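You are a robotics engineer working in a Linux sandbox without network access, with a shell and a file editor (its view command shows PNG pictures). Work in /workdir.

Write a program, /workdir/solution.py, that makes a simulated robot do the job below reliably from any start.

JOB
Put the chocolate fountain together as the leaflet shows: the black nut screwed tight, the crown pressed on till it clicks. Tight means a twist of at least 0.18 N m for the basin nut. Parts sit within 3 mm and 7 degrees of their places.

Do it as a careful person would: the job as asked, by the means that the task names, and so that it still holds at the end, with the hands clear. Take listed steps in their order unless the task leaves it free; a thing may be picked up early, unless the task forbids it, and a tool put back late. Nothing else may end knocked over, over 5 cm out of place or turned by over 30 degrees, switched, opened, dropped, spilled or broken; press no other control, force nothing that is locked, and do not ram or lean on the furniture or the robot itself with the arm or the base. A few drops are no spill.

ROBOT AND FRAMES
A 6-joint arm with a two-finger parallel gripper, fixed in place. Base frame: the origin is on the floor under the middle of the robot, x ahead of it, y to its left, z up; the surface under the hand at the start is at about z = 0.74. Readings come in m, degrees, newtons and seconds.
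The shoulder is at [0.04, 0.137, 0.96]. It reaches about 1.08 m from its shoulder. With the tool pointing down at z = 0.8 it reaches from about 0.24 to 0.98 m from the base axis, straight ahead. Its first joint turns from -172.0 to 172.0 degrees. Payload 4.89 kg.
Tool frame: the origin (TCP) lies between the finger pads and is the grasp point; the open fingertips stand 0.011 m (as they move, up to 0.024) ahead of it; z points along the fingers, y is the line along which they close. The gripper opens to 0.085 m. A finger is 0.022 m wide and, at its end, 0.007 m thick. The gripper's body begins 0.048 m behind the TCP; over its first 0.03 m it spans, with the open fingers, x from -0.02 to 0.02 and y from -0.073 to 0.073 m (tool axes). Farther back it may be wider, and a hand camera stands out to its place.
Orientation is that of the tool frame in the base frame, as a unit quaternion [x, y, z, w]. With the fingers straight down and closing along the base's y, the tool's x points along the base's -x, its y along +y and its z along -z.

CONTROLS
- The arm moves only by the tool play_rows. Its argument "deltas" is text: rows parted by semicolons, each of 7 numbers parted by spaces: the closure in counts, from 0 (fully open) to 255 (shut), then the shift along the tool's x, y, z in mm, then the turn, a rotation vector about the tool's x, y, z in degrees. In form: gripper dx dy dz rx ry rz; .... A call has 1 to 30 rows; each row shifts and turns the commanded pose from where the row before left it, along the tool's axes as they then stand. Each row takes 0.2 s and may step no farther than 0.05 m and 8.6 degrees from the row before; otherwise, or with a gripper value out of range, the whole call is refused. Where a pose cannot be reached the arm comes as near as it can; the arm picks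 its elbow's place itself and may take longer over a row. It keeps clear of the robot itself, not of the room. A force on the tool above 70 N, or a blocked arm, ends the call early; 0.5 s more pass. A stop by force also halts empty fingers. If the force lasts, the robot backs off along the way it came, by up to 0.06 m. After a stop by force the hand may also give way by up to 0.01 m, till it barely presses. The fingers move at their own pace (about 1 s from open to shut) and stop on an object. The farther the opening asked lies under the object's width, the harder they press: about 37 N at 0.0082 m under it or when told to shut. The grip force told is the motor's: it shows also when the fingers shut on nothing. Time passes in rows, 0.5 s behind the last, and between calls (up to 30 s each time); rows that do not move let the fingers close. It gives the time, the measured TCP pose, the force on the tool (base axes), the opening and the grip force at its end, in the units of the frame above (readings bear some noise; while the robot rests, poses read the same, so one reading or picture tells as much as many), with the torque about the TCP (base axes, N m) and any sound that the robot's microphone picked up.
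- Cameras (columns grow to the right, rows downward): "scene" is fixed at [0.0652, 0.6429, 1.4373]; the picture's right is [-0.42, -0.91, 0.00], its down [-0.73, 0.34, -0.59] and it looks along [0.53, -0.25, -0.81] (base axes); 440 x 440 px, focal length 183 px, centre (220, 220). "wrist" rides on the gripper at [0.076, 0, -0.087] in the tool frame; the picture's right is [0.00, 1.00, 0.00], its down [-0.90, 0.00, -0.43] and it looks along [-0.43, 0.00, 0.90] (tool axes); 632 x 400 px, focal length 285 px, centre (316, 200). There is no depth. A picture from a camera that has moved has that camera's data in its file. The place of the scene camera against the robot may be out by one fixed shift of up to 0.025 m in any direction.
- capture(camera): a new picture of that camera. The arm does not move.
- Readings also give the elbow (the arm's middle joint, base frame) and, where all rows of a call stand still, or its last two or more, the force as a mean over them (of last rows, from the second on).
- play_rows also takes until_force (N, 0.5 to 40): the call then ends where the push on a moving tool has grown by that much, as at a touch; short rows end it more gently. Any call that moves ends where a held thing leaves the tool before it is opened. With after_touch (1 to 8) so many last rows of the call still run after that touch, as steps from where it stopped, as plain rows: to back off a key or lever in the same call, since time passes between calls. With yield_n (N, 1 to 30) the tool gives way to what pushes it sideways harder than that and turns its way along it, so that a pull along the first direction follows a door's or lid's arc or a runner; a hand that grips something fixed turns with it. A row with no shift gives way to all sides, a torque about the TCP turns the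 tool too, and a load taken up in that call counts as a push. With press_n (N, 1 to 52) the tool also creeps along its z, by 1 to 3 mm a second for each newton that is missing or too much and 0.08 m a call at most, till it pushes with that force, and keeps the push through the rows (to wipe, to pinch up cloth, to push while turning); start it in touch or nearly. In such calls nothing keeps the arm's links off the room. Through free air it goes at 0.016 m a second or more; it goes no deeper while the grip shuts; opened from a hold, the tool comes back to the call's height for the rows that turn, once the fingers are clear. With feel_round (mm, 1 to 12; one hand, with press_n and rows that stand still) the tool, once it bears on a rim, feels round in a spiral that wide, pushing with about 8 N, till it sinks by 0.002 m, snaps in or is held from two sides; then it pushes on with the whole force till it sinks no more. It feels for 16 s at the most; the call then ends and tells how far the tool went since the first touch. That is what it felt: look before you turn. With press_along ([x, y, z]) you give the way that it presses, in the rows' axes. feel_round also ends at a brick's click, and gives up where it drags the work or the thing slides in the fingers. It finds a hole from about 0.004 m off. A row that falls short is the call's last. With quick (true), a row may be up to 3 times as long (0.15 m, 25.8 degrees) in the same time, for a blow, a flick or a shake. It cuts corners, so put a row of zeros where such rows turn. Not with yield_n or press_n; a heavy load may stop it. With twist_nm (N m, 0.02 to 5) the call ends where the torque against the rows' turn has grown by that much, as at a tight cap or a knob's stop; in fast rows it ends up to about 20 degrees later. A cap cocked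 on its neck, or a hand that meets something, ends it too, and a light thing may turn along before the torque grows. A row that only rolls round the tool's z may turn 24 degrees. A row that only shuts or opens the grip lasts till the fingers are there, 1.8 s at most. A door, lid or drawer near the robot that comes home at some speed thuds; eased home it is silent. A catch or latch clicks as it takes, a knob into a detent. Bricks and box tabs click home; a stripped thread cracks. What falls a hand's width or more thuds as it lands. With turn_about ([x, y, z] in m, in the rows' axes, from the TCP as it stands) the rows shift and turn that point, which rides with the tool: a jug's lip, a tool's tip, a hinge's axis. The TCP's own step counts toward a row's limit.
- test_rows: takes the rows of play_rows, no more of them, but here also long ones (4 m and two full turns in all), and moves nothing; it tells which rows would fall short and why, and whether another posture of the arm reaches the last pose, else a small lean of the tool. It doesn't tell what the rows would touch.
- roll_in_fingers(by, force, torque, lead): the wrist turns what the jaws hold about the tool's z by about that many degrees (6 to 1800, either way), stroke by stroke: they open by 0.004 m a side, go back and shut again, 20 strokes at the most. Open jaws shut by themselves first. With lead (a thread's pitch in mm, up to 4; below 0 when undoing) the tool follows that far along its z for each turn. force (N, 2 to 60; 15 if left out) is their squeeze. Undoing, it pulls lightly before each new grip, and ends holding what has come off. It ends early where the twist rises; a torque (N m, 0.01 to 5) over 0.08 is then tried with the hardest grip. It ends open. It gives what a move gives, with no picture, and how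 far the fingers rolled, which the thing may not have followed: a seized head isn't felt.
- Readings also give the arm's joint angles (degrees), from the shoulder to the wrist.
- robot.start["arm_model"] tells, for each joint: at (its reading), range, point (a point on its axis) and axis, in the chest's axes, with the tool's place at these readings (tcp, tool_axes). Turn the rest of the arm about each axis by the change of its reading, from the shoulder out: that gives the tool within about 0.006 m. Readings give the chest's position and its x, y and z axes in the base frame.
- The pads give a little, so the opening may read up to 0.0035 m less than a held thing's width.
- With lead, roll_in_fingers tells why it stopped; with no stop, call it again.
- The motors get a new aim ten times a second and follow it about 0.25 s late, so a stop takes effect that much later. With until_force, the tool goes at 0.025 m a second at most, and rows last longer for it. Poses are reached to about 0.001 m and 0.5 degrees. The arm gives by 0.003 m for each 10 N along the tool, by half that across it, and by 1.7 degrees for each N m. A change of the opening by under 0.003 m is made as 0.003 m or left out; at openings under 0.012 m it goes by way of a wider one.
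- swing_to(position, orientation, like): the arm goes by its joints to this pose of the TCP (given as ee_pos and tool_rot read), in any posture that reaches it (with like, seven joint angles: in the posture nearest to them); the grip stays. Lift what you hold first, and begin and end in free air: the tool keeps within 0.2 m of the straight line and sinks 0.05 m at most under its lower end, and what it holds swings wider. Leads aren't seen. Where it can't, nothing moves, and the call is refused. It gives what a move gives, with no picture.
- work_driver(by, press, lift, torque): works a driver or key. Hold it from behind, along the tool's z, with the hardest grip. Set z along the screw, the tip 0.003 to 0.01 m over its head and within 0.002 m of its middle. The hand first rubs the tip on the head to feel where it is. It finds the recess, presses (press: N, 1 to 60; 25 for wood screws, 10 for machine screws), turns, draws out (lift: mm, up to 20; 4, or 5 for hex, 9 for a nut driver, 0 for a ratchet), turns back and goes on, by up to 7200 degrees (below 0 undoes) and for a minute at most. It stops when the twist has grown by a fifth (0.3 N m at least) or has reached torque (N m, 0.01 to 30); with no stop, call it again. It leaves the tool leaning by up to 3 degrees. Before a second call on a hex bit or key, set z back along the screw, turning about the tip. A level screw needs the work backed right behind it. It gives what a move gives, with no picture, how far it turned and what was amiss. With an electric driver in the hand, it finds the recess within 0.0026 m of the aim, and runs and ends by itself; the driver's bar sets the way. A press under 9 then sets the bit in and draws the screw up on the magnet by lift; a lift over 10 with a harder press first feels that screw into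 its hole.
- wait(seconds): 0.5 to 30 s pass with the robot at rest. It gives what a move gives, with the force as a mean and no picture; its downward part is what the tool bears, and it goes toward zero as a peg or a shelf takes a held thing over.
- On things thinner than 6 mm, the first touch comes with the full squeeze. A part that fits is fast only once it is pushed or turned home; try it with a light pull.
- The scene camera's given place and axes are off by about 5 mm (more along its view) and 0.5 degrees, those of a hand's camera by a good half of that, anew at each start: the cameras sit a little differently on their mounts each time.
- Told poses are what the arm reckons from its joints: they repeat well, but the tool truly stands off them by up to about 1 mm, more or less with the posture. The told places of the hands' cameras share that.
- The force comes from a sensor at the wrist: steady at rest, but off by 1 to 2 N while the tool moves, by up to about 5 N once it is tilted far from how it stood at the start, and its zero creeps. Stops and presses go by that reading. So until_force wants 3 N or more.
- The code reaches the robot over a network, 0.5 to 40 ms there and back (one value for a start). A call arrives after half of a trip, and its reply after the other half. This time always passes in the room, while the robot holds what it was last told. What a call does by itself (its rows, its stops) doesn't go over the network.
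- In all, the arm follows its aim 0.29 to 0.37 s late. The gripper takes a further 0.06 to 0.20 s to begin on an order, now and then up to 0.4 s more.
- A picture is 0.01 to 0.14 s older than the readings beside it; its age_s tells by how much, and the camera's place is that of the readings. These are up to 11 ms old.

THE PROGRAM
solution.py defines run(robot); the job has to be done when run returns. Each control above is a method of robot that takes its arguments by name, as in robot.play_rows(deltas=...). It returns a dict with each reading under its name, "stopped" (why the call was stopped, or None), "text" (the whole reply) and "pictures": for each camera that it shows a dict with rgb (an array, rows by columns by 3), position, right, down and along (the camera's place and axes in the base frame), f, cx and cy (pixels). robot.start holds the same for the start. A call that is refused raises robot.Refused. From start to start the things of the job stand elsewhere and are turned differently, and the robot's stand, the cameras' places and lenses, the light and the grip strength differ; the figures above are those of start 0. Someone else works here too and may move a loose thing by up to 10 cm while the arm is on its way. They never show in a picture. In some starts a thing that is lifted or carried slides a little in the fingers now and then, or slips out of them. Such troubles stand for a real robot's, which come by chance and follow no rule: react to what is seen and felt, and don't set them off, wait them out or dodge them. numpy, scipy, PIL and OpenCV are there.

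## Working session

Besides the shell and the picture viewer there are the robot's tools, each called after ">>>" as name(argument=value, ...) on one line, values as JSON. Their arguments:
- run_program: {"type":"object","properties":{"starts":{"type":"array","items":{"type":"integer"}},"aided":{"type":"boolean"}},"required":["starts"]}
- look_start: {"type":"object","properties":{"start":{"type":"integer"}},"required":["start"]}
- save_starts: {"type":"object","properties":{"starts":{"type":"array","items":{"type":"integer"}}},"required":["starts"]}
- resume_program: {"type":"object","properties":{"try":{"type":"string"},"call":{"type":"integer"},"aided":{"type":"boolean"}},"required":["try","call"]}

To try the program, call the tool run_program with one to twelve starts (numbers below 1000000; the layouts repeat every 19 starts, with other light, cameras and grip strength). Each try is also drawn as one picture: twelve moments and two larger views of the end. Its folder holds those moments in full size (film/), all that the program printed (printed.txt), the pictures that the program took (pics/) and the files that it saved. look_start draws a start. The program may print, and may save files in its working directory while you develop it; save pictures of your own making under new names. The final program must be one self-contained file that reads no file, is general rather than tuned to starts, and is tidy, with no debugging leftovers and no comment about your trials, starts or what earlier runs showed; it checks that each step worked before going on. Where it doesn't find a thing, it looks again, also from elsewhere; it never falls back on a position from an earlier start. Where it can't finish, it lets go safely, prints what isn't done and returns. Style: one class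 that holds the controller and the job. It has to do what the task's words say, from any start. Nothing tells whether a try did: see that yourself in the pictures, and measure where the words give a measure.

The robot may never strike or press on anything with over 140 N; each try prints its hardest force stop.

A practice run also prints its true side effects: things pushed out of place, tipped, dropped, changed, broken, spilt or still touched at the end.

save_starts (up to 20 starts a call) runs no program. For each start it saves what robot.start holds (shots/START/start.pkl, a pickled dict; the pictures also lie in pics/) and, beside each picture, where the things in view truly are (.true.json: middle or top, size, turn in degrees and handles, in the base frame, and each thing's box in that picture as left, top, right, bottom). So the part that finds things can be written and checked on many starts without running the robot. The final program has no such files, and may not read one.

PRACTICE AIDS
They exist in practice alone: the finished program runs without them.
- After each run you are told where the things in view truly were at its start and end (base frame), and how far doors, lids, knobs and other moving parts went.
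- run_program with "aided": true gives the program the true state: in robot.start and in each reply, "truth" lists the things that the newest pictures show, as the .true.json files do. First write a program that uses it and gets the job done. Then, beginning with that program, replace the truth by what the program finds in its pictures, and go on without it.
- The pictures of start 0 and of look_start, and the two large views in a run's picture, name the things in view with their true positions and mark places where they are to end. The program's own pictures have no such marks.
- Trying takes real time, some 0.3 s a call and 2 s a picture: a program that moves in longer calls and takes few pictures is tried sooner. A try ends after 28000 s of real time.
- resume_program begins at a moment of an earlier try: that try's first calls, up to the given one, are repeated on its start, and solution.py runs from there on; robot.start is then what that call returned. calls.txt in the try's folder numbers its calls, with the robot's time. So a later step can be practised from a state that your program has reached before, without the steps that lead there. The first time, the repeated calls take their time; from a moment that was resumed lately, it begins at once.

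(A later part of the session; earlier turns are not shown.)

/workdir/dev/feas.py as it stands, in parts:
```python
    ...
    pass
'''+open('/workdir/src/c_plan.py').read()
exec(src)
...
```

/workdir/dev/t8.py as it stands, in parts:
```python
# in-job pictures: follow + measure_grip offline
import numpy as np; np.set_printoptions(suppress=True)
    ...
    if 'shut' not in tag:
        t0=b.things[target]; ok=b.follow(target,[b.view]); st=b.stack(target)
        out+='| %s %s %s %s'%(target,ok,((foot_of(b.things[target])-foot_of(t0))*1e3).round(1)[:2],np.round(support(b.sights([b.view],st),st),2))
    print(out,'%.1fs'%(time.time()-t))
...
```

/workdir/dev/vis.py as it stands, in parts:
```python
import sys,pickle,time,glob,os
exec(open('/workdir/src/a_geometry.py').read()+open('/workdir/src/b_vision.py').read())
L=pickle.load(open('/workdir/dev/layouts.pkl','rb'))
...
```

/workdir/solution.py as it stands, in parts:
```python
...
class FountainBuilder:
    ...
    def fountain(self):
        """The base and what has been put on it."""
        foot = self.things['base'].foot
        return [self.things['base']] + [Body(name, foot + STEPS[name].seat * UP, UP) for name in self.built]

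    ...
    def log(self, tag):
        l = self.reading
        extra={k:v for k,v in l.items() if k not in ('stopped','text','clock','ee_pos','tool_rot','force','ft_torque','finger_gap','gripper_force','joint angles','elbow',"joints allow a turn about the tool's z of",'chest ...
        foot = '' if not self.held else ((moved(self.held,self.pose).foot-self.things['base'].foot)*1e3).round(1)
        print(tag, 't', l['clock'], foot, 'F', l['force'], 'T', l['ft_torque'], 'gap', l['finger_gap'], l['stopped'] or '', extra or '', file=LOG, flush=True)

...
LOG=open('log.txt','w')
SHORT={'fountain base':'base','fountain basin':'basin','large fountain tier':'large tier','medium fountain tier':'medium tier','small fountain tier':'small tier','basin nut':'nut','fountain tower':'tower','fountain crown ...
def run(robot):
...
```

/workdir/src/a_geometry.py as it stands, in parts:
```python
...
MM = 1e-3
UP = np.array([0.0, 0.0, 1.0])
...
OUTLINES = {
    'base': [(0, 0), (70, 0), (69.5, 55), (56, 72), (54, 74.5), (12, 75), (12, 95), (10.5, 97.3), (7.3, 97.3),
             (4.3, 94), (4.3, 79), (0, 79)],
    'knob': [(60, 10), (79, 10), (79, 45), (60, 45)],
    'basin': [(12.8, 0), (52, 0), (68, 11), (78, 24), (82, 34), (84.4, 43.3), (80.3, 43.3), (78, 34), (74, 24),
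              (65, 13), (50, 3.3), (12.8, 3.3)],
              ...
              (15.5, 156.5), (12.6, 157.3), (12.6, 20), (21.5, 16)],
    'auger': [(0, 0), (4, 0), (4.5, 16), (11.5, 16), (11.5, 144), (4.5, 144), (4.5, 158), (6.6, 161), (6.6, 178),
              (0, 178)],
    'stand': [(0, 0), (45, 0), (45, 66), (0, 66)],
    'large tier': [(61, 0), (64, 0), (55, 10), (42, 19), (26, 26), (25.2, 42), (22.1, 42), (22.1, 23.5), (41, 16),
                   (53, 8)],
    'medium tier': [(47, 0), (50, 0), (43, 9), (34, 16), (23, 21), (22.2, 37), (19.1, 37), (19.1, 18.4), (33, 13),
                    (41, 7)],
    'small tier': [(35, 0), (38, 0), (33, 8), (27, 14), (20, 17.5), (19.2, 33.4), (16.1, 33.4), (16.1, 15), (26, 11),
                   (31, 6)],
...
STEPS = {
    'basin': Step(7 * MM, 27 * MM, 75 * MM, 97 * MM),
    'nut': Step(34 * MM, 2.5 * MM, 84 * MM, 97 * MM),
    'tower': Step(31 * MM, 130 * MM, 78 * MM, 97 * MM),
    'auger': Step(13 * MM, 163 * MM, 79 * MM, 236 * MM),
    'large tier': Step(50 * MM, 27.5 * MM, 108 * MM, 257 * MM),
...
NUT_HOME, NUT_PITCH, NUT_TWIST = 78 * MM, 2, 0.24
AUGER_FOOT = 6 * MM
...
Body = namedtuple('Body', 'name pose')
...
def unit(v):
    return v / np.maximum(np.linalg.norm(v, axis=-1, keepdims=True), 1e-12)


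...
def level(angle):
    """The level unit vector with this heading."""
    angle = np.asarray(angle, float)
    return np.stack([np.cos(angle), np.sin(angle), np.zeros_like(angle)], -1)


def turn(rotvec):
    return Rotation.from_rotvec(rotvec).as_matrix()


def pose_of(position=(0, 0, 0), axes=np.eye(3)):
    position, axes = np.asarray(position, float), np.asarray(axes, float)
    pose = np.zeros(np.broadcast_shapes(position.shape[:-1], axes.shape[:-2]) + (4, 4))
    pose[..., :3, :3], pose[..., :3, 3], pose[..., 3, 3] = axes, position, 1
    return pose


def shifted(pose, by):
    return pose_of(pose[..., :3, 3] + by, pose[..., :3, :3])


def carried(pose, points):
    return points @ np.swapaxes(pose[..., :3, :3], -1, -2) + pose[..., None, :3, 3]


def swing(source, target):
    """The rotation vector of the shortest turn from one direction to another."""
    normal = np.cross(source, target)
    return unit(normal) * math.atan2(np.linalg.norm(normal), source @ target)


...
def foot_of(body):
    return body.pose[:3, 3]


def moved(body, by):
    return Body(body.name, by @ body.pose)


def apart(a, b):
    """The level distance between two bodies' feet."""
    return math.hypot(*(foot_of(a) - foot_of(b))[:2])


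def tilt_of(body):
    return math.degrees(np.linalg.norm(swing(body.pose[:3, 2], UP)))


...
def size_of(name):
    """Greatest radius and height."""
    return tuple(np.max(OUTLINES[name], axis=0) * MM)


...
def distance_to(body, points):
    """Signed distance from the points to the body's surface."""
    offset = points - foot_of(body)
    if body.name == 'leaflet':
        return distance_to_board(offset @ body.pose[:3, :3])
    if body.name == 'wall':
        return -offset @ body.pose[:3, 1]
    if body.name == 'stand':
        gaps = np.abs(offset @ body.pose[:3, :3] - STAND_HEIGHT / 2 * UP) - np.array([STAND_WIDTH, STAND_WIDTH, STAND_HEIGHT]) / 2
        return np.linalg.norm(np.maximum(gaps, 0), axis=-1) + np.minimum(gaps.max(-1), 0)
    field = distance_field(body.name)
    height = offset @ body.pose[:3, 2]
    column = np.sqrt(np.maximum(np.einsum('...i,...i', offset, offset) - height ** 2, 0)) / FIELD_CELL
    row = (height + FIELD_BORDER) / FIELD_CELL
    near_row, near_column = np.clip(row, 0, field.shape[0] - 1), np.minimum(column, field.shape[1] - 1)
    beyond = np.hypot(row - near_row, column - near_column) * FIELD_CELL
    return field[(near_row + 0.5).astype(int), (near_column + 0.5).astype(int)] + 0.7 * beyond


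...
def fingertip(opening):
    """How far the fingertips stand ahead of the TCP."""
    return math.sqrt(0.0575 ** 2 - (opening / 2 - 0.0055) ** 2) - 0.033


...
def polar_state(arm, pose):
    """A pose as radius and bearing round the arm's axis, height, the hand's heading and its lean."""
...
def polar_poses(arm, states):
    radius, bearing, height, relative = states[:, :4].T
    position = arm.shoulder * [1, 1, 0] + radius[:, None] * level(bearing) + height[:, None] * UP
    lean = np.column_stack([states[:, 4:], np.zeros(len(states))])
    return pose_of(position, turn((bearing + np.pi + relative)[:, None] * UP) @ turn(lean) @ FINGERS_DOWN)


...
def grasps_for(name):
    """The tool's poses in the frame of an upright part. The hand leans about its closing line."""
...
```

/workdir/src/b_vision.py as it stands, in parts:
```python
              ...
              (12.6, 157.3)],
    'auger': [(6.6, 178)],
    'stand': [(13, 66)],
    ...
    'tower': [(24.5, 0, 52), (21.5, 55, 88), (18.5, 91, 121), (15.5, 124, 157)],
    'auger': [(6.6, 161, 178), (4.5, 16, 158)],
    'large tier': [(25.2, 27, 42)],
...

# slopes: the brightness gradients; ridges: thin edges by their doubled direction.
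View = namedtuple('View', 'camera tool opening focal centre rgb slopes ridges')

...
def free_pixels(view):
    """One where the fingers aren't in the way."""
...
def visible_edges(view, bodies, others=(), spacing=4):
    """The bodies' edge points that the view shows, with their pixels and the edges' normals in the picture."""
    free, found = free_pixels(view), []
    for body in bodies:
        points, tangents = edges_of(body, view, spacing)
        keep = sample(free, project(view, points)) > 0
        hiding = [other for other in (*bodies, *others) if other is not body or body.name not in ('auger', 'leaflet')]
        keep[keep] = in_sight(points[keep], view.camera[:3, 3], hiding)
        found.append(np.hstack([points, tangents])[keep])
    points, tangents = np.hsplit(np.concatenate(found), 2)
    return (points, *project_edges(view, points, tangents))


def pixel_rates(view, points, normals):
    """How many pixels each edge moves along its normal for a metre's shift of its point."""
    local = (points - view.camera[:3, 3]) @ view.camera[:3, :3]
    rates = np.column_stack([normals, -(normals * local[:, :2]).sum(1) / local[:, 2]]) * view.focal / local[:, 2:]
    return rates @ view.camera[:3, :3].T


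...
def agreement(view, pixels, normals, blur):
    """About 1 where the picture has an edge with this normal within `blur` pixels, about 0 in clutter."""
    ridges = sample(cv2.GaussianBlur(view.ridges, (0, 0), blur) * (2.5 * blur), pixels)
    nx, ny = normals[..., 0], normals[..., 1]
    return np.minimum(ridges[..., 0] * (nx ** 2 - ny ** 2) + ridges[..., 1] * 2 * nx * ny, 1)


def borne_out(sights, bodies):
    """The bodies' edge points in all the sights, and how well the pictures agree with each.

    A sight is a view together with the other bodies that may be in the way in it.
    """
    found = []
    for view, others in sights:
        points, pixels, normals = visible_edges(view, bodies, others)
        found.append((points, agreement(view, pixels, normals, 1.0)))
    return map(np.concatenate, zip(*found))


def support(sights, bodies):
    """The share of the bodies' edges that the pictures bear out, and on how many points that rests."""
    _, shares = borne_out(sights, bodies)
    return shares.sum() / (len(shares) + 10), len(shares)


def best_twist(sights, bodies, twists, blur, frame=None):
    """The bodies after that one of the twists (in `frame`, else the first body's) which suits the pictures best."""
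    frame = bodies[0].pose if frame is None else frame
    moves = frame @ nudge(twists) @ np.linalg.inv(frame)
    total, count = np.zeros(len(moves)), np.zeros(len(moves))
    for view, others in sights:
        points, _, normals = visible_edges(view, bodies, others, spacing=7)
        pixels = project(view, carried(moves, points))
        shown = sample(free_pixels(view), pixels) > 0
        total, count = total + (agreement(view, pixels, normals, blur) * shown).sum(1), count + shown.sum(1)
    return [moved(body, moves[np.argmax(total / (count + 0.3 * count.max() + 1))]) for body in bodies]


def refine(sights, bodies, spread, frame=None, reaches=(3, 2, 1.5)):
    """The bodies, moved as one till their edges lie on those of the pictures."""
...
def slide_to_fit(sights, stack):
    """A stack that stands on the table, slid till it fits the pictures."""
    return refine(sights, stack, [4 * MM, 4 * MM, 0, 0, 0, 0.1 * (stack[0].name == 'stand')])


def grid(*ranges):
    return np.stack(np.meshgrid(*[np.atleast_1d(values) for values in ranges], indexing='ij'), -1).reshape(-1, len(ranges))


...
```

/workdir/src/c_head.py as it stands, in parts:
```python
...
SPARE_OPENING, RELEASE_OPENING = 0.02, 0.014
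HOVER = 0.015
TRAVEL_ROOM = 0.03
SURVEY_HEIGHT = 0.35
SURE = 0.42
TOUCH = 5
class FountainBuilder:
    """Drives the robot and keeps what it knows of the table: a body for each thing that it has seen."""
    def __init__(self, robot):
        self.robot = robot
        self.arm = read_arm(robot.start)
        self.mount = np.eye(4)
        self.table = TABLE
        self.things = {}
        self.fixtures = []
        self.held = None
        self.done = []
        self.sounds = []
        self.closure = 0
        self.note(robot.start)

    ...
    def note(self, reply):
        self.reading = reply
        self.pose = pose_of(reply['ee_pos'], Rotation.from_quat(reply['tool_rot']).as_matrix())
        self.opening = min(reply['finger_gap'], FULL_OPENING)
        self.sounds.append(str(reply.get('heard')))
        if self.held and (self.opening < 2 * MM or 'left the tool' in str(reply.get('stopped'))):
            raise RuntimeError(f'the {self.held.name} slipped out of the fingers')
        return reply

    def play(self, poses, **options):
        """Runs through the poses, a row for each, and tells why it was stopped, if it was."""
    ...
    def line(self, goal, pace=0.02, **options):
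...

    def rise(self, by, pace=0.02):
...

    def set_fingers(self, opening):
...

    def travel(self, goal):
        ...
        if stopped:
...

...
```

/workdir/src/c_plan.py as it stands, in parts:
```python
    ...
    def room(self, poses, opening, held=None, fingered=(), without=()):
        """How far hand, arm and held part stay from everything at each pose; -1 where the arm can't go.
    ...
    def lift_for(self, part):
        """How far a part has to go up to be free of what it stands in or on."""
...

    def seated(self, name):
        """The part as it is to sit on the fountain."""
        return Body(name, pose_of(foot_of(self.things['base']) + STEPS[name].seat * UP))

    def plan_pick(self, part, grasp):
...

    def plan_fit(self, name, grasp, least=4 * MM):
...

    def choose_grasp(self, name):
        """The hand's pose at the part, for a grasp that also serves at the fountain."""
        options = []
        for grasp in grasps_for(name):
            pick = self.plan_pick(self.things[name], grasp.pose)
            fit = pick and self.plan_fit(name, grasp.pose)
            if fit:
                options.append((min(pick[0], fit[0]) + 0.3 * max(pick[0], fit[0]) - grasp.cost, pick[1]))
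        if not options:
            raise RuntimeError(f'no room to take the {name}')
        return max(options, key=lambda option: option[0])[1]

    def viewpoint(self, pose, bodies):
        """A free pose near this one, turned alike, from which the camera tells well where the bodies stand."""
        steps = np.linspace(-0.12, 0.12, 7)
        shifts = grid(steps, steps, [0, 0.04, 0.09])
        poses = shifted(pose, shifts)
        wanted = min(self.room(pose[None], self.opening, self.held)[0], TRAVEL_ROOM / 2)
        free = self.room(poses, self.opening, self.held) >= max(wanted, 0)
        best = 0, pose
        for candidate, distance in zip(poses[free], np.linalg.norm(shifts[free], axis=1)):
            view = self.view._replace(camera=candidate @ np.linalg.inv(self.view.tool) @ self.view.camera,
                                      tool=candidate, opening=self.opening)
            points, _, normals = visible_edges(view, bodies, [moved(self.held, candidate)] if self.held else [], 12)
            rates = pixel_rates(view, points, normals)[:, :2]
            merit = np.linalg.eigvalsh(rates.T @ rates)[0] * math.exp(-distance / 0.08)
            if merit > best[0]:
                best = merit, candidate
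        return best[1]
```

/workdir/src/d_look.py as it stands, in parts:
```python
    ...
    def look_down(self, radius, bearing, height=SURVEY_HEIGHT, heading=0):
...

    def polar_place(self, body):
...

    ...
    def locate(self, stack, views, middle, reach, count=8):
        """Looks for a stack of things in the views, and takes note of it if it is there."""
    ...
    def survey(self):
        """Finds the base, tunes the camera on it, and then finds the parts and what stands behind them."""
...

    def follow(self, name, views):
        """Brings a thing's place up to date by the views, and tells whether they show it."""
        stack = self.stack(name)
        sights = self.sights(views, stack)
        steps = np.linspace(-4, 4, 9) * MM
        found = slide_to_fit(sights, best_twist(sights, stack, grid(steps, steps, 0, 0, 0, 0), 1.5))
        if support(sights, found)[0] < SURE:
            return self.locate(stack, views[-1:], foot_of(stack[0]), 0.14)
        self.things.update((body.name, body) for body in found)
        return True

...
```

View /workdir/dev/m.png

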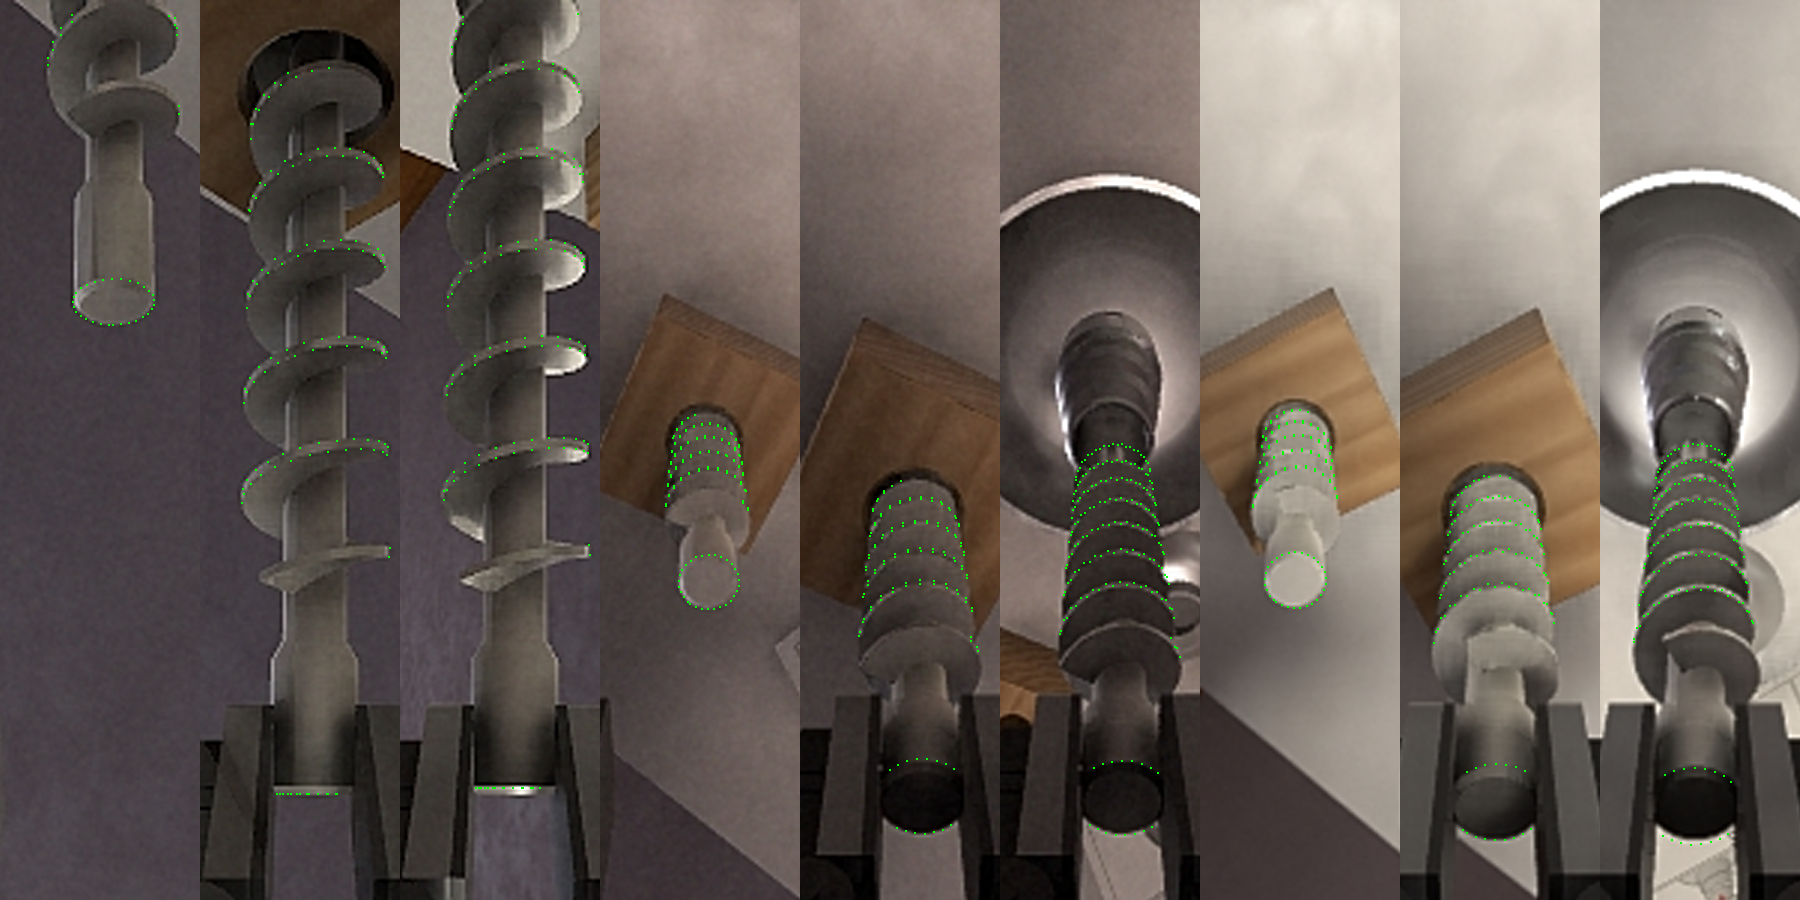

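```bash
cd /workdir; python3 - <<'E'
p='src/a_geometry.py'; s=open(p).read()
s=s.replace("""    'auger': [(0, 0), (4, 0), (4.5, 16), (11.5, 16), (11.5, 144), (4.5, 144), (4.5, 158), (6.6, 161), (6.6, 178),
              (0, 178)],""","""    'auger': [(0, 0), (4, 0), (4.5, 20), (11.3, 20), (11.3, 150), (4.5, 150), (4.5, 158), (6.6, 161), (6.6, 177.3),
              (0, 177.3)],""")
s=s.replace("    return math.degrees(np.linalg.norm(swing(body.pose[:3, 2], UP)))","    return math.degrees(math.acos(np.clip(body.pose[2, 2], -1, 1)))")
open(p,'w').write(s)
p='src/b_vision.py'; s=open(p).read()
s=s.replace("'auger': [(6.6, 178)],","'auger': [(6.2, 177.3)],").replace("'auger': [(6.6, 161, 178), (4.5, 16, 158)],","'auger': [(6.6, 161, 177), (4.5, 0, 18), (4.5, 151, 158)],")
s=s.replace("\n# slopes:","FLIGHT_RADIUS, FLIGHT_PITCH, FLIGHT_THICKNESS, FLIGHT_SPAN = 11.3, 16.3, 1.5, (22, 148)\n\n# slopes:")
s=s.replace("""    if body.name == 'stand':
        low =""","""    if body.name == 'flights':
        heights = np.linspace(*FLIGHT_SPAN, count(300, 100 * UP))
        angles = 2 * np.pi * heights / FLIGHT_PITCH
        for side in (-0.5, 0.5):
            points.append(FLIGHT_RADIUS * level(angles) + (heights[:, None] + side * FLIGHT_THICKNESS) * UP)
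            tangents.append(unit(2 * np.pi * FLIGHT_RADIUS * level(angles + np.pi / 2) + FLIGHT_PITCH * UP))
    if body.name == 'stand':
        low =""")
s=s.replace("""    free, found = free_pixels(view), []
""","""    free, found = free_pixels(view), []
    hiding = [body for body in (*bodies, *others) if body.name in OUTLINES]
""").replace("""        hiding = [other for other in (*bodies, *others) if other is not body or body.name not in ('auger', 'leaflet')]
""","")
s=s.replace("""        found.append((points, agreement(view, pixels, normals, 1.0)))""","""        near = np.linalg.norm(points - view.camera[:3, 3], axis=1) < 0.17
        found.append((points, np.where(near, agreement(view, pixels, normals, 1.8), agreement(view, pixels, normals, 1))))""")
s=s.replace("""    return refine(sights, stack, [4 * MM, 4 * MM, 0, 0, 0, 0.1 * (stack[0].name == 'stand')])""","""    return refine(sights, stack, [4 * MM, 4 * MM, 0.3 * MM, 0, 0, 0.1 * (stack[0].name == 'stand')])""")
open(p,'w').write(s)

p='src/c_head.py'; s=open(p).read()
s=s.replace("""            raise RuntimeError(f'the {self.held.name} slipped out of the fingers')
""","""            part, self.held = moved(self.held, self.pose), None
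            self.things[part.name], self.lost = part, True
            raise RuntimeError(f'the {part.name} slipped out of the fingers')
""").replace("""        self.held = None
        self.done = []""","""        self.vacated = []
        self.held = None
        self.lost = False
        self.done = []""")
open(p,'w').write(s)

p='src/c_plan.py'; s=open(p).read()
a=s.index("    def choose_grasp"); 
s=s[:a]+'''    def choose_grasp(self, name):
        """The hand's pose at the part; if it can be, for a grasp that also serves at the fountain."""
        options = []
        for grasp in grasps_for(name):
            pick = self.plan_pick(self.things[name], grasp.pose)
            if pick:
                fit = self.plan_fit(name, grasp.pose) or (-20,)
                options.append((min(pick[0], fit[0]) + 0.3 * max(pick[0], fit[0]) - grasp.cost, pick[1]))
        if not options:
            raise RuntimeError(f'no room to take the {name}')
        return max(options, key=lambda option: option[0])[1]

    def aligned(self, pose, foot):
        """The pose nearest to this one in which the held part stands upright over `foot`."""
        axes = (pose @ self.held.pose)[:3, :3]
        return pose_of(foot, turn(swing(axes[:, 2], UP)) @ axes) @ np.linalg.inv(self.held.pose)

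    def viewpoint(self, pose, bodies):
        """A free pose near this one, turned alike, from which the camera tells well where the bodies stand."""
        steps = np.linspace(-0.12, 0.12, 7)
        shifts = grid(steps, steps, [0, 0.04, 0.09])
        poses = shifted(pose, shifts)
        wanted = np.clip(self.room(pose[None], self.opening, self.held)[0] - MM, 0, TRAVEL_ROOM / 2)
        free = self.room(poses, self.opening, self.held) >= wanted
        best = 0, pose
        for candidate, distance in zip(poses[free], np.linalg.norm(shifts[free], axis=1)):
            view = self.view._replace(camera=candidate @ np.linalg.inv(self.view.tool) @ self.view.camera,
                                      tool=candidate, opening=self.opening)
            points, _, normals = visible_edges(view, bodies, self.sights([view], bodies)[0][1], spacing=12)
            rates = pixel_rates(view, points, normals)[:, :2]
            merit = np.linalg.eigvalsh(rates.T @ rates)[0] * math.exp(-distance / 0.08)
            if merit > best[0]:
                best = merit, candidate
        return best[1]
'''
open(p,'w').write(s)

p='src/d_look.py'; s=open(p).read()
a=s.index("    def follow(")
s=s[:a]+'''    def follow(self, name):
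        """Brings a thing's place up to date by the newest view, and tells whether that shows it."""
        stack = self.stack(name)
        stack = [moved(body, pose_of((self.table - foot_of(stack[0])[2]) * UP)) for body in stack]
        sights = self.sights([self.view], stack)
        steps = np.linspace(-4, 4, 9) * MM
        found = slide_to_fit(sights, best_twist(sights, stack, grid(steps, steps, 0, 0, 0, 0), 1.5))
        if support(sights, found)[0] < SURE:
            return self.locate(stack, [self.view], foot_of(stack[0]), 0.14)
        self.things.update((body.name, body) for body in found)
        return True

    def watch_others(self, name):
        """Follows up any other thing that the newest view should show and doesn't."""
        for other in {self.stack(other)[0].name for other in self.things} - {body.name for body in self.stack(name)}:
            stack = self.stack(other)
            share, count = support(self.sights([self.view], stack), stack)
            if count > 30 and share < 0.15:
                self.follow(other)

    def search(self, name):
        """Looks for a thing from above: first round its last place, then over the whole table."""
        radius, bearing = self.polar_place(self.things[name])
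        ahead = self.polar_place(self.things['base'])[1]
        places = [(radius - 0.05, bearing), (radius - 0.15, bearing + 0.15), (radius, bearing - 0.15)]
        places += [(out, ahead + aside) for out in (0.76, 0.48) for aside in (-0.3, 0.15, 0.6)]
        for out, aside in places:
            self.look_down(np.clip(out, 0.35, 0.86), aside, SURVEY_HEIGHT + 0.1 * bool(self.held))
            self.watch_others(name)
            if self.locate(self.stack(name), [self.view], self.pose[:3, 3], 0.4):
                return
        raise RuntimeError(f'the {name} is nowhere to be seen')

    def whereabouts(self, name):
        """Looks at a thing anew, and tells whether it is 'there', has 'moved', is 'gone' or is 'hidden'."""
        before, stack = self.things[name], self.stack(name)
        self.look()
        if self.held:
            self.measure_grip()
        if support(self.sights([self.view], stack), stack)[1] < 50:
            return 'hidden'
        seen = self.follow(name)
        self.watch_others(name)
        return 'gone' if not seen else 'there' if apart(before, self.things[name]) < 6 * MM else 'moved'

    def confirm(self, name, pose):
        """Goes near the pose to look at a thing, and tells whether it is where it was. If not, finds it again."""
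        self.travel(self.viewpoint(pose, self.stack(name)))
        state = self.whereabouts(name)
        if state in ('gone', 'hidden'):
            self.search(name)
        return state == 'there'

    def measure_grip(self):
        """Finds in the newest view how the part sits in the fingers, and tells how well that fits."""
        part = moved(self.held, self.pose)
        sights = self.sights([self.view], [part])
        pinch, axis = carried(self.pose, (fingertip(self.opening) - 8 * MM) * UP)[0], part.pose[:3, 2]
        across = unit(np.cross(self.pose[:3, 1], axis))
        steps, starts = np.linspace(-1, 1, 13), [[part]]
        if part.name == 'basin':
            spread = [3 * MM, 2 * MM, 3 * MM, 0.1, 0.1, 0.1]
            twists = grid(6 * MM * steps[::2], 0, 6 * MM * steps[::2], 0.25 * steps, 0.25 * steps, 0)
        else:
            pinch = foot_of(part) + axis * (axis @ (pinch - foot_of(part)))
            spread = [3 * MM, 0.5 * MM, 3 * MM, 0.01, 0.05, 0.3]
            twists = grid(12 * MM * steps, 0, 12 * MM * steps, 0, 0.2 * steps, 0)
        if part.name == 'auger':
            starts = [[part, Body('flights', part.pose @ pose_of(axes=turn(spin * UP)))] for spin in np.arange(8) * np.pi / 4]
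        frame = pose_of(pinch, np.column_stack([across, np.cross(axis, across), axis]))
        best = -1, part
        for scale in (0, 1, 2.5):
            for start in starts if best[0] < 0.6 - 0.1 * scale else ():
                fit = refine(sights, best_twist(sights, start, scale * twists, 1 + scale, frame) if scale else start, spread, frame)
                best = max(best, (support(sights, fit)[0] - 0.03 * scale, fit[0]), key=lambda pair: pair[0])
        if best[0] > 0.3:
            self.held = moved(best[1], np.linalg.inv(self.pose))
        return best[0]

    def measure_seat(self, name):
        """Looks how a part that was let go sits on the fountain, and tells whether it is in its place."""
        self.things[name] = self.seated(name)
        self.travel(self.viewpoint(self.pose, [self.things[name]]))
        if self.whereabouts('base') in ('gone', 'hidden'):
            self.search('base')
        home = self.seated(name)
        sights = self.sights([self.view], [home])
        start = best_twist(sights, [home], grid(0, 0, np.arange(-7, 40) * MM, 0, 0, 0), 1.5)
        part, = refine(sights, start, [0.7 * MM, 0.7 * MM, 3 * MM, 0.03, 0.03, 0])
        self.lost = support(sights, [part])[0] < 0.3
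        if self.lost or np.linalg.norm(foot_of(part) - foot_of(home)) > 3.5 * MM or tilt_of(part) > 5:
            self.things[name] = part
            return False
        return True
'''
open(p,'w').write(s)
p='src/c_plan.py'; s=open(p).read()
s=s.replace('''        return Body(name, pose_of(foot_of(self.things['base']) + STEPS[name].seat * UP))''','''        height = NUT_HOME if name == 'nut' and self.nut_down else STEPS[name].seat
        return Body(name, pose_of(foot_of(self.things['base']) + height * UP))''')
open(p,'w').write(s)
p='src/c_head.py'; s=open(p).read()
s=s.replace("        self.done = []","        self.nut_down = False\n        self.done = []")
open(p,'w').write(s)
E
cat > src/e_job.py <<'E'

    # ------------------------------------------------------------ handling the parts

    def pick(self, name):
        """Takes a part from where it stands and lifts it clear."""
        width = STEPS[name].width
        for _ in range(8):
            grasp = np.linalg.inv(self.things[name].pose) @ self.choose_grasp(name)
            lift = self.lift_for(self.things[name])

            def over(height):
                return shifted(self.things[name].pose @ grasp, height * UP)

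            self.set_fingers(width + SPARE_OPENING)
            if not self.confirm(name, over(lift)):
                continue
            self.travel(over(lift))
            if self.whereabouts(name) in ('moved', 'gone'):
                continue
            if not self.line(over(0.015), 0.005, until_force=TOUCH):
                self.line(over(0), 0.004, until_force=TOUCH)
            if self.whereabouts(name) == 'there' and np.linalg.norm((self.pose - over(0))[:3, 3]) < 6 * MM:
                self.line(over(0), 0.004, until_force=TOUCH)
                self.set_fingers(0)
                if abs(self.opening - width) < 4 * MM:
                    part = self.things.pop(name)
                    self.held = moved(part, np.linalg.inv(self.pose))
                    self.vacated.append(foot_of(part))
                    self.rise(lift, 0.01)
                    return
                self.set_fingers(width + SPARE_OPENING)
            self.rise(lift)
        raise RuntimeError(f'the {name} could not be taken')

    def release(self):
        """Opens the fingers and lifts the hand off the part."""
        part, self.held = moved(self.held, self.pose), None
        self.things[part.name] = part
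        self.set_fingers(STEPS[part.name].width + RELEASE_OPENING)
        self.rise(self.lift_for(part))

    def set_down(self):
        """Stands the held part on a free spot where a part has stood before; the auger goes into its stand."""
        name, options = self.held.name, []
        spots = [np.r_[spot[:2], self.table] for spot in self.vacated]
        if name == 'auger':
            spots = [foot_of(self.things['stand']) + AUGER_FOOT * UP]
        for spot in spots:
            part = Body(name, pose_of(spot))
            gap = min(apart(part, other) - size_of(other.name)[0] for other in self.things.values())
            plan = self.plan_pick(part, np.linalg.inv(self.held.pose))
            if plan and (name == 'auger' or gap > size_of(name)[0] + 0.01):
                options.append((min(gap, 0.15) - abs(self.polar_place(part)[0] - 0.6), plan[1], self.lift_for(part)))
        if not options:
            raise RuntimeError(f'no place to set the {name} down')
        _, pose, lift = max(options, key=lambda option: option[0])
        self.travel(shifted(pose, lift * UP))
        self.line(shifted(pose, -4 * MM * UP), 0.004, until_force=TOUCH)
        self.release()

    def put_on(self, name):
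        """Carries the held part to the fountain and lowers it into its place; tells whether it is there."""
        step = STEPS[name]
        for _ in range(6):
            fit = self.plan_fit(name, np.linalg.inv(self.held.pose), least=MM)
            if not fit:
                return False
            hover = shifted(fit[1], (step.entry + HOVER - step.seat) * UP)
            if not self.confirm('base', hover):
                continue
            self.travel(self.aligned(hover, foot_of(self.things['base']) + (step.entry + HOVER) * UP))
            if self.whereabouts('base') in ('moved', 'gone'):
                continue
            if self.lower(name):
                return True
            self.rise(max(hover[2, 3] - self.pose[2, 3], 0.01), 0.01)
        return False

    def lower(self, name):
        """Lowers the held part by feel. Where it catches, it is eased and tried again, away from what pushed it."""
        step, aside = STEPS[name], np.zeros(3)

        def down_to(height, pace):
            goal = self.aligned(self.pose, foot_of(self.things['base']) + aside + height * UP)
            return self.line(goal, pace, until_force=TOUCH)

        for _ in range(4):
            free = np.array(self.reading['force'])
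            now = foot_of(moved(self.held, self.pose))[2] - foot_of(self.things['base'])[2]
            stages = [height for height in (step.entry + 3 * MM, step.seat + 0.04) if step.seat < height < now - 5 * MM]
            touched = any(down_to(height, 0.005) for height in sorted(stages, reverse=True)) or down_to(step.seat - 5 * MM, 0.003)
            push = (self.reading['force'] - free) * [1, 1, 0]
            state = self.whereabouts('base')
            part = moved(self.held, self.pose)
            high = foot_of(part)[2] - foot_of(self.things['base'])[2] - step.seat
            if state == 'moved' or apart(part, self.things['base']) > 5 * MM or high < -3.5 * MM:
                return False
            if high < (4 if name == 'crown' else 2.5) * MM:
                return True
            if touched:
                self.rise(4 * MM, 0.004)
                aside = aside + 0.8 * MM * push / max(np.linalg.norm(push), 1)
        return high < step.entry - step.seat - 0.01

    def press_crown(self, since):
        """Presses the held crown down till it clicks, and tells whether it did."""
        for _ in range(3):
            if self.clicked(since):
                break
            self.line(shifted(self.pose, -4 * MM * UP), MM, until_force=12)
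        return self.clicked(since)

    def clicked(self, since):
        return any('snap' in sound or 'click' in sound for sound in self.sounds[since:])

    def tighten(self):
        """Screws the nut down from above, then tries its twist."""
        width, grasp = STEPS['nut'].width, grasps_for('nut')[0].pose
        for _ in range(4):
            fit = self.plan_fit('nut', grasp, least=MM)
            if not fit:
                break
            relative = shifted(fit[1], -foot_of(self.things['base']))
            self.set_fingers(width + RELEASE_OPENING)
            if not self.confirm('base', shifted(fit[1], 0.04 * UP)):
                continue
            self.travel(shifted(relative, foot_of(self.things['base']) + 0.03 * UP))
            self.line(shifted(relative, foot_of(self.things['base']) + 0.5 * MM * UP), 0.004, until_force=TOUCH)
            tight = self.whereabouts('base') != 'moved' and self.screw_down() and self.twist_holds()
            self.set_fingers(width + RELEASE_OPENING)
            self.rise(0.04)
            self.nut_down = self.nut_down or tight
            if self.measure_seat('nut') and tight:
                return
        raise RuntimeError('the nut could not be screwed tight')

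    def screw_down(self):
        lowest = self.pose[2, 3] - (foot_of(self.things['nut']) - foot_of(self.things['base']))[2] + NUT_HOME - MM
        for _ in range(4):
            lead = NUT_PITCH if self.pose[2, 3] > lowest else 0.01
            if self.note(self.robot.roll_in_fingers(by=720, lead=lead, torque=NUT_TWIST))['stopped']:
                return True
        return False

    def twist_holds(self):
        """Turns the gripped nut on slowly, and tells whether it bears the twist asked for."""
        self.rise(MM)
        self.set_fingers(0)
        turns = [self.pose @ pose_of(axes=turn(math.radians(angle) * UP)) for angle in range(1, 26)]
        return abs(self.opening - STEPS['nut'].width) < 4 * MM and bool(self.play(turns, twist_nm=0.2))

    # ------------------------------------------------------------ the whole

    def install(self, name):
        for _ in range(6):
            try:
                if self.lost:
                    self.find_lost(name)
                if not self.held:
                    self.pick(name)
                since = len(self.sounds)
                if not self.put_on(name):
                    self.set_down()
                    continue
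                fast = name != 'crown' or self.press_crown(since)
                self.release()
                if self.measure_seat(name) and fast:
                    if name == 'nut':
                        self.tighten()
                    return
            except RuntimeError as trouble:
                print(f'Trouble: {trouble}.')
        raise RuntimeError(f'the {name} would not go on')

    def find_lost(self, name):
        self.set_fingers(STEPS[name].width + SPARE_OPENING)
        self.rise(0.04)
        self.things[name] = Body(name, pose_of([*foot_of(self.things[name])[:2], self.table + AUGER_FOOT * (name == 'auger')]))
        self.search(name)
        self.lost = False

    def build(self):
        try:
            self.survey()
            for name in STEPS:
                self.install(name)
                self.done.append(name)
                print(f'The {name} is in place.')
        except (RuntimeError, self.robot.Refused) as trouble:
            print(f'Giving up: {trouble}. Not done: {", ".join(name for name in STEPS if name not in self.done)}.')
        self.withdraw()

    def withdraw(self):
        """Lets go of what is held, at rest, and takes the hand up out of the way."""
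        try:
            if self.held:
                self.set_down()
            radius, bearing = polar_state(self.arm, self.pose)[:2]
            self.travel(polar_poses(self.arm, np.array([[min(radius, 0.5), bearing, self.table + 0.4, 0, 0, 0]]))[0])
        except (RuntimeError, self.robot.Refused) as trouble:
            print(f'The hand stays where it is: {trouble}.')


def run(robot):
    FountainBuilder(robot).build()
E
cat > dev/debug.py <<'E'


import pickle, time, traceback
LOG=open('log.txt','w'); np.set_printoptions(suppress=True,linewidth=200)
SHORT={'fountain base':'base','fountain basin':'basin','large fountain tier':'large tier','medium fountain tier':'medium tier','small fountain tier':'small tier','basin nut':'nut','fountain tower':'tower','fountain crown':'crown','white auger':'auger','auger stand':'stand'}
def say(*a): print(*a,file=LOG,flush=True)
class Proxy:
    def __init__(s,r): s.r=r; s.n=0; s.start=r.start; s.Refused=r.Refused
    def __getattr__(s,k):
        def f(**kw): s.n+=1; return getattr(s.r,k)(**kw)
        return f
class Dbg(FountainBuilder):
    T={}; shots=0; depth=0
    def note(s,r):
        for t in r.get('truth') or []:
            if t['name'] in SHORT: s.T[SHORT[t['name']]]=t
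        if r.get('stopped') or r.get('heard'): say('  '*s.depth+'  ! c%d'%s.robot.n,str(r.get('stopped'))[:70],r.get('heard') or '','F',r['force'],'Tz',r['ft_torque'][2],'gap',r['finger_gap'])
        return super().note(r)
    def look(s):
        v=super().look(); s.shots+=1
        pickle.dump(dict(pic=s.reading['pictures']['wrist'],T=dict(s.T),pose=s.pose,opening=s.opening,held=s.held and tuple(s.held),things={k:b.pose for k,b in s.things.items()},fixtures=[tuple(b) for b in s.fixtures],mount=s.mount,table=s.table,call=s.robot.n,done=list(s.done),nut_down=s.nut_down,vacated=list(s.vacated)),open(f'p{s.shots:03d}.pkl','wb'))
        return v
    def err(s,b):
        t=s.T.get(b.name)
        if not t: return ''
        c=foot_of(b)+b.pose[:3,2]*size_of(b.name)[1]/2+(-0.003*level(math.radians(t['yaw']+90)) if b.name=='base' else 0)
        return 'err%s tilt %.0f/%s'%(((c-t['centre'])*1e3).round(1),tilt_of(b),t['tilt'])
def wrap_(name,info):
    def f(s,*a,**k):
        t=time.process_time()
        if info is None: say('  '*s.depth+name,*[x for x in a if isinstance(x,str)],'c%d t%.0f'%(s.robot.n,s.reading['clock']))
        s.depth+=1
        try: r=getattr(FountainBuilder,name)(s,*a,**k)
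        except Exception as e: say('  '*s.depth+'EXC',name,repr(e)); raise
        finally: s.depth-=1
        if info: 
            m=info(s,r,*a)
            if m is not None: say('  '*s.depth+name,m,'(%.1fs)'%(time.process_time()-t) if time.process_time()-t>3 else '')
        elif r is not None: say('  '*s.depth+' ->',r)
        return r
    setattr(Dbg,name,f)
def sup(s,bs): return '%.2f/%d'%support(s.sights([s.view],bs),bs)
def hand(s):
    if not s.held: return ''
    p=moved(s.held,s.pose); return '| held rel%s %s'%(((foot_of(p)-foot_of(s.seated(p.name)))*1e3).round(1),s.err(p))
for n in 'install pick put_on lower set_down tighten screw_down twist_holds press_crown find_lost search withdraw'.split(): wrap_(n,None)
wrap_('survey',lambda s,r:'p%d mount %s table %.4f fixtures %d '%(s.shots,(s.mount[:3,3]*1e3).round(1),s.table,len(s.fixtures))+' '.join(k[:3]+s.err(b)[3:].split(' tilt')[0] for k,b in s.things.items()))
wrap_('whereabouts',lambda s,r,n:'p%d %s %s %s %s %s'%(s.shots,n,r,sup(s,s.stack(n)),s.err(s.things[n]).split(' tilt')[0],hand(s)))
wrap_('measure_grip',lambda s,r:'%.2f'%r if r<0.5 else None)
wrap_('measure_seat',lambda s,r,n:'%s %s %s lost %s %s'%(n,r,sup(s,[s.things[n]]),s.lost,s.err(s.things[n])))
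wrap_('choose_grasp',lambda s,r,n:'lean %.0f'%np.degrees(np.arcsin(-r[2,0])))
wrap_('locate',lambda s,r,st,*a:'%s %s %s'%(st[0].name,r,foot_of(s.things[st[0].name]).round(3) if r else '') if s.fixtures else None)
wrap_('viewpoint',lambda s,r,p,b:None)
def run(robot):
    b=Dbg(Proxy(robot))
    try: b.build()
    except Exception: traceback.print_exc(file=LOG); LOG.flush(); raise
    say('END c%d t%.0f'%(b.robot.n,b.reading['clock']),b.done)
E
cat > dev/make.sh <<'E'
cd /workdir; cat src/*.py > solution.py; [ "$1" = clean ] || cat dev/debug.py >> solution.py; python3 -m py_compile solution.py && wc -l solution.py
E
bash dev/make.sh; cd dev; sed -i 's/b.follow(target,\[b.view\])/b.follow(target)/' t8.py; export OMP_NUM_THREADS=1; python3 t8.py 013_start5 | grep -E "auger|touch|pressed" > /tmp/o1 & python3 t8.py 013_start1 | grep -E "auger|touch|pressed"; wait; cat /tmp/o1
```

```text
1347 solution.py
05_basin_touch grip 0.75 d [  1.5  12.7 -14.9] tilt 14.0/15 err [ 0.2  0.5 -1.7] | base True [0.1 0.2] [  0.62 119.  ] 0.1s
11_nut_touch grip 0.84 d [0.8 1.1 0.5] tilt 0.2/0 err [ 0.5  0.7 -0. ] | base True [-0.  -0.1] [  0.83 672.  ] 0.1s
19_tower_touch grip 0.74 d [0.9 0.3 1.5] tilt 0.8/1 err [ 1.4  0.1 -1.8] | base True [0.8 0.5] [  0.82 282.  ] 0.1s
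21_auger_above | auger True [-0.5  1.1] [ 0.66 47.  ] 0.0s
22_auger_shut grip 0.70 d [0.  2.1 0.8] tilt 0.2/0 err [ 0.5 -0.  -1.8]  0.2s
23_auger_aside grip 0.71 d [-0.2  2.5  1.1] tilt 0.7/1 err  | base False [0. 0.] [0. 0.] 0.5s
24_auger_hover grip 0.69 d [0.1 1.8 0.8] tilt 0.2/0 err [ 0.9 -0.2 -1. ] | base False [0. 0.] [0. 0.] 0.5s
25_auger_touch grip 0.36 d [0.1 1.8 0.4] tilt 0.2/0 err [ 1.4  0.5 -1.2] | base True [1.  1.3] [  0.65 517.  ] 0.6s
26_auger_done | base False [0. 0.] [0. 0.] 0.3s
31_large_touch grip 0.63 d [-0.2  1.6  1.1] tilt 0.9/1 err [ 0.7  0.3 -0.6] | base True [4.2 0.2] [  0.47 593.  ] 0.3s
37_medium_touch grip 0.60 d [0.  1.1 1.3] tilt 0.2/0 err [ 0.8  0.  -0.5] | base True [0.9 0.3] [  0.67 471.  ] 0.3s
45_small_touch grip 0.75 d [0.6 1.1 1.6] tilt 0.6/0 err [ 0.5  0.3 -0.9] | base True [0.8 0.9] [  0.72 581.  ] 0.3s
51_crown_touch grip 0.80 d [-0.4  1.4  0.9] tilt 0.2/0 err [ 1.   0.3 -0.4] | base True [1.4 1.2] [  0.7 557. ] 0.4s
52_crown_pressed grip 0.40 d [-12.7   1.2  -8.1] tilt 4.1/0 err  | base True [1.4 1.3] [  0.59 720.  ] 0.4s
05_basin_touch grip 0.57 d [ -6.1   8.6 -13.1] tilt 12.8/15 err [-0.   0.  -5.3] | base True [ 1.2 -0.3] [  0.44 122.  ] 0.2s
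11_nut_touch grip 0.61 d [ 0.  -0.4  0.2] tilt 0.5/0 err [ 0.2 -0.5  0.8] | base True [0.7 0.6] [  0.8 468. ] 0.1s
19_tower_touch grip 0.68 d [-0.6 -1.8  0.5] tilt 0.3/0 err [ 1.4  0.3 -0.6] | base True [1.  0.5] [  0.79 274.  ] 0.2s
21_auger_above | auger True [ 1.5 -0.4] [  0.62 136.  ] 0.1s
22_auger_shut grip 0.58 d [-0.2 -0.1 -0.3] tilt 0.3/0 err [ 0.7 -0.4  0.1]  0.3s
23_auger_aside grip 0.49 d [-1.8 -0.1 -0.2] tilt 0.4/0 err  | base True [1.1 0.7] [  0.73 381.  ] 1.2s
24_auger_hover grip 0.54 d [-2.8  0.5 -0.3] tilt 0.8/0 err [0.9 0.8 0.3] | base True [1.1 0.9] [  0.62 353.  ] 0.5s
25_auger_touch grip 0.57 d [-5.1  0.6  0.2] tilt 1.4/1 err [ 2.5  2.8 -0.3] | base True [0.9 0.9] [  0.69 535.  ] 0.5s
26_auger_done | base True [1.2 0.9] [  0.63 408.  ] 0.2s
31_large_touch grip 0.58 d [-1.1  0.2  1.1] tilt 0.9/1 err [ 0.8 -0.2  0.3] | base True [1.  0.5] [  0.69 609.  ] 0.2s
37_medium_touch grip 0.83 d [-0.9 -0.4 -0. ] tilt 0.3/0 err [1.  0.8 0.7] | base True [1.3 1. ] [  0.74 623.  ] 0.3s
44_small_touch grip 0.77 d [-0.9 -0.6 -1. ] tilt 0.4/0 err [ 0.8  0.6 -0.2] | base True [0.7 0.7] [  0.8 590. ] 0.3s
50_crown_touch grip 0.78 d [ 0.2 -0.1  1.1] tilt 0.3/0 err [0.9 0.7 0.3] | base True [0.5 1. ] [  0.76 561.  ] 0.3s
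51_crown_pressed grip 0.54 d [ -4.2   0.1 -20.7] tilt 9.1/0 err  | base True [1.1 0.9] [  0.65 704.  ] 0.5s
```

```bash
cd /workdir; python3 - <<'E'
p='src/d_look.py'; s=open(p).read()
s=s.replace("for start in starts if best[0] < 0.6 - 0.1 * scale else ():","for start in starts if scale <= 1 or best[0] < 0.5 else ():")
s=s.replace("""        found = slide_to_fit(sights, best_twist(sights, stack, grid(steps, steps, 0, 0, 0, 0), 1.5))
        if support(sights, found)[0] < SURE:
""","""        starts = stack, best_twist(sights, stack, grid(steps, steps, steps[3:6], 0, 0, 0), 1.5)
        share, found = best_supported(sights, [slide_to_fit(sights, start) for start in starts])
        if share < SURE:
""")
open(p,'w').write(s)
p='src/b_vision.py'; s=open(p).read()
s=s.replace('''def best_twist(''','''def best_supported(sights, options):
    return max(((support(sights, bodies)[0], bodies) for bodies in options), key=lambda pair: pair[0], default=(0, []))


def best_twist(''')
open(p,'w').write(s)
E
bash dev/make.sh; cd dev; export OMP_NUM_THREADS=1; python3 t8.py 013_start5 | grep -E "touch" > /tmp/o1 & python3 t8.py 013_start1 | grep -E "touch"; wait; cat /tmp/o1
```

```text
1352 solution.py
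05_basin_touch grip 0.85 d [  1.2  13.2 -15.6] tilt 14.5/15 err [ 0.3  0.4 -0.9] | base True [0.4 0.5] [  0.64 119.  ] 0.3s
11_nut_touch grip 0.84 d [0.8 1.1 0.5] tilt 0.2/0 err [ 0.5  0.7 -0. ] | base True [-0.  -0.1] [  0.83 672.  ] 0.2s
19_tower_touch grip 0.74 d [0.9 0.3 1.5] tilt 0.8/1 err [ 1.4  0.1 -1.8] | base True [0.8 0.5] [  0.82 283.  ] 0.2s
25_auger_touch grip 0.36 d [0.1 1.8 0.4] tilt 0.2/0 err [ 1.4  0.5 -1.2] | base True [1.  1.3] [  0.65 517.  ] 0.9s
31_large_touch grip 0.63 d [-0.2  1.6  1.1] tilt 0.9/1 err [ 0.7  0.3 -0.6] | base True [0.9 0.5] [  0.73 617.  ] 0.4s
37_medium_touch grip 0.60 d [0.  1.1 1.3] tilt 0.2/0 err [ 0.8  0.  -0.5] | base True [0.9 0.3] [  0.67 471.  ] 0.5s
45_small_touch grip 0.75 d [0.6 1.1 1.6] tilt 0.6/0 err [ 0.5  0.3 -0.9] | base True [0.7 0.8] [  0.72 579.  ] 0.5s
51_crown_touch grip 0.80 d [-0.4  1.4  0.9] tilt 0.2/0 err [ 1.   0.3 -0.4] | base True [1.4 1.2] [  0.7 557. ] 0.5s
05_basin_touch grip 0.84 d [ -8.4  10.8 -17.5] tilt 15.1/15 err [ 1.1  0.3 -0.7] | base True [ 1.2 -0.3] [  0.56 110.  ] 0.3s
11_nut_touch grip 0.61 d [ 0.  -0.4  0.2] tilt 0.5/0 err [ 0.2 -0.5  0.8] | base True [0.7 0.6] [  0.8 468. ] 0.2s
19_tower_touch grip 0.68 d [-0.6 -1.8  0.5] tilt 0.3/0 err [ 1.4  0.3 -0.6] | base True [1.  0.5] [  0.79 274.  ] 0.3s
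25_auger_touch grip 0.59 d [-11.9   0.8  12.1] tilt 0.4/1 err [  8.3   9.1 -12.1] | base True [0.9 0.9] [  0.69 535.  ] 0.9s
31_large_touch grip 0.58 d [-1.1  0.2  1.1] tilt 0.9/1 err [ 0.8 -0.2  0.3] | base True [1.  0.5] [  0.69 609.  ] 0.4s
37_medium_touch grip 0.83 d [-0.9 -0.4 -0. ] tilt 0.3/0 err [1.  0.8 0.7] | base True [1.3 1. ] [  0.74 623.  ] 0.5s
44_small_touch grip 0.77 d [-0.9 -0.6 -1. ] tilt 0.4/0 err [ 0.8  0.6 -0.2] | base True [0.7 0.7] [  0.8 590. ] 0.6s
50_crown_touch grip 0.78 d [ 0.2 -0.1  1.1] tilt 0.3/0 err [0.9 0.7 0.3] | base True [0.6 1. ] [  0.76 561.  ] 0.6s
```

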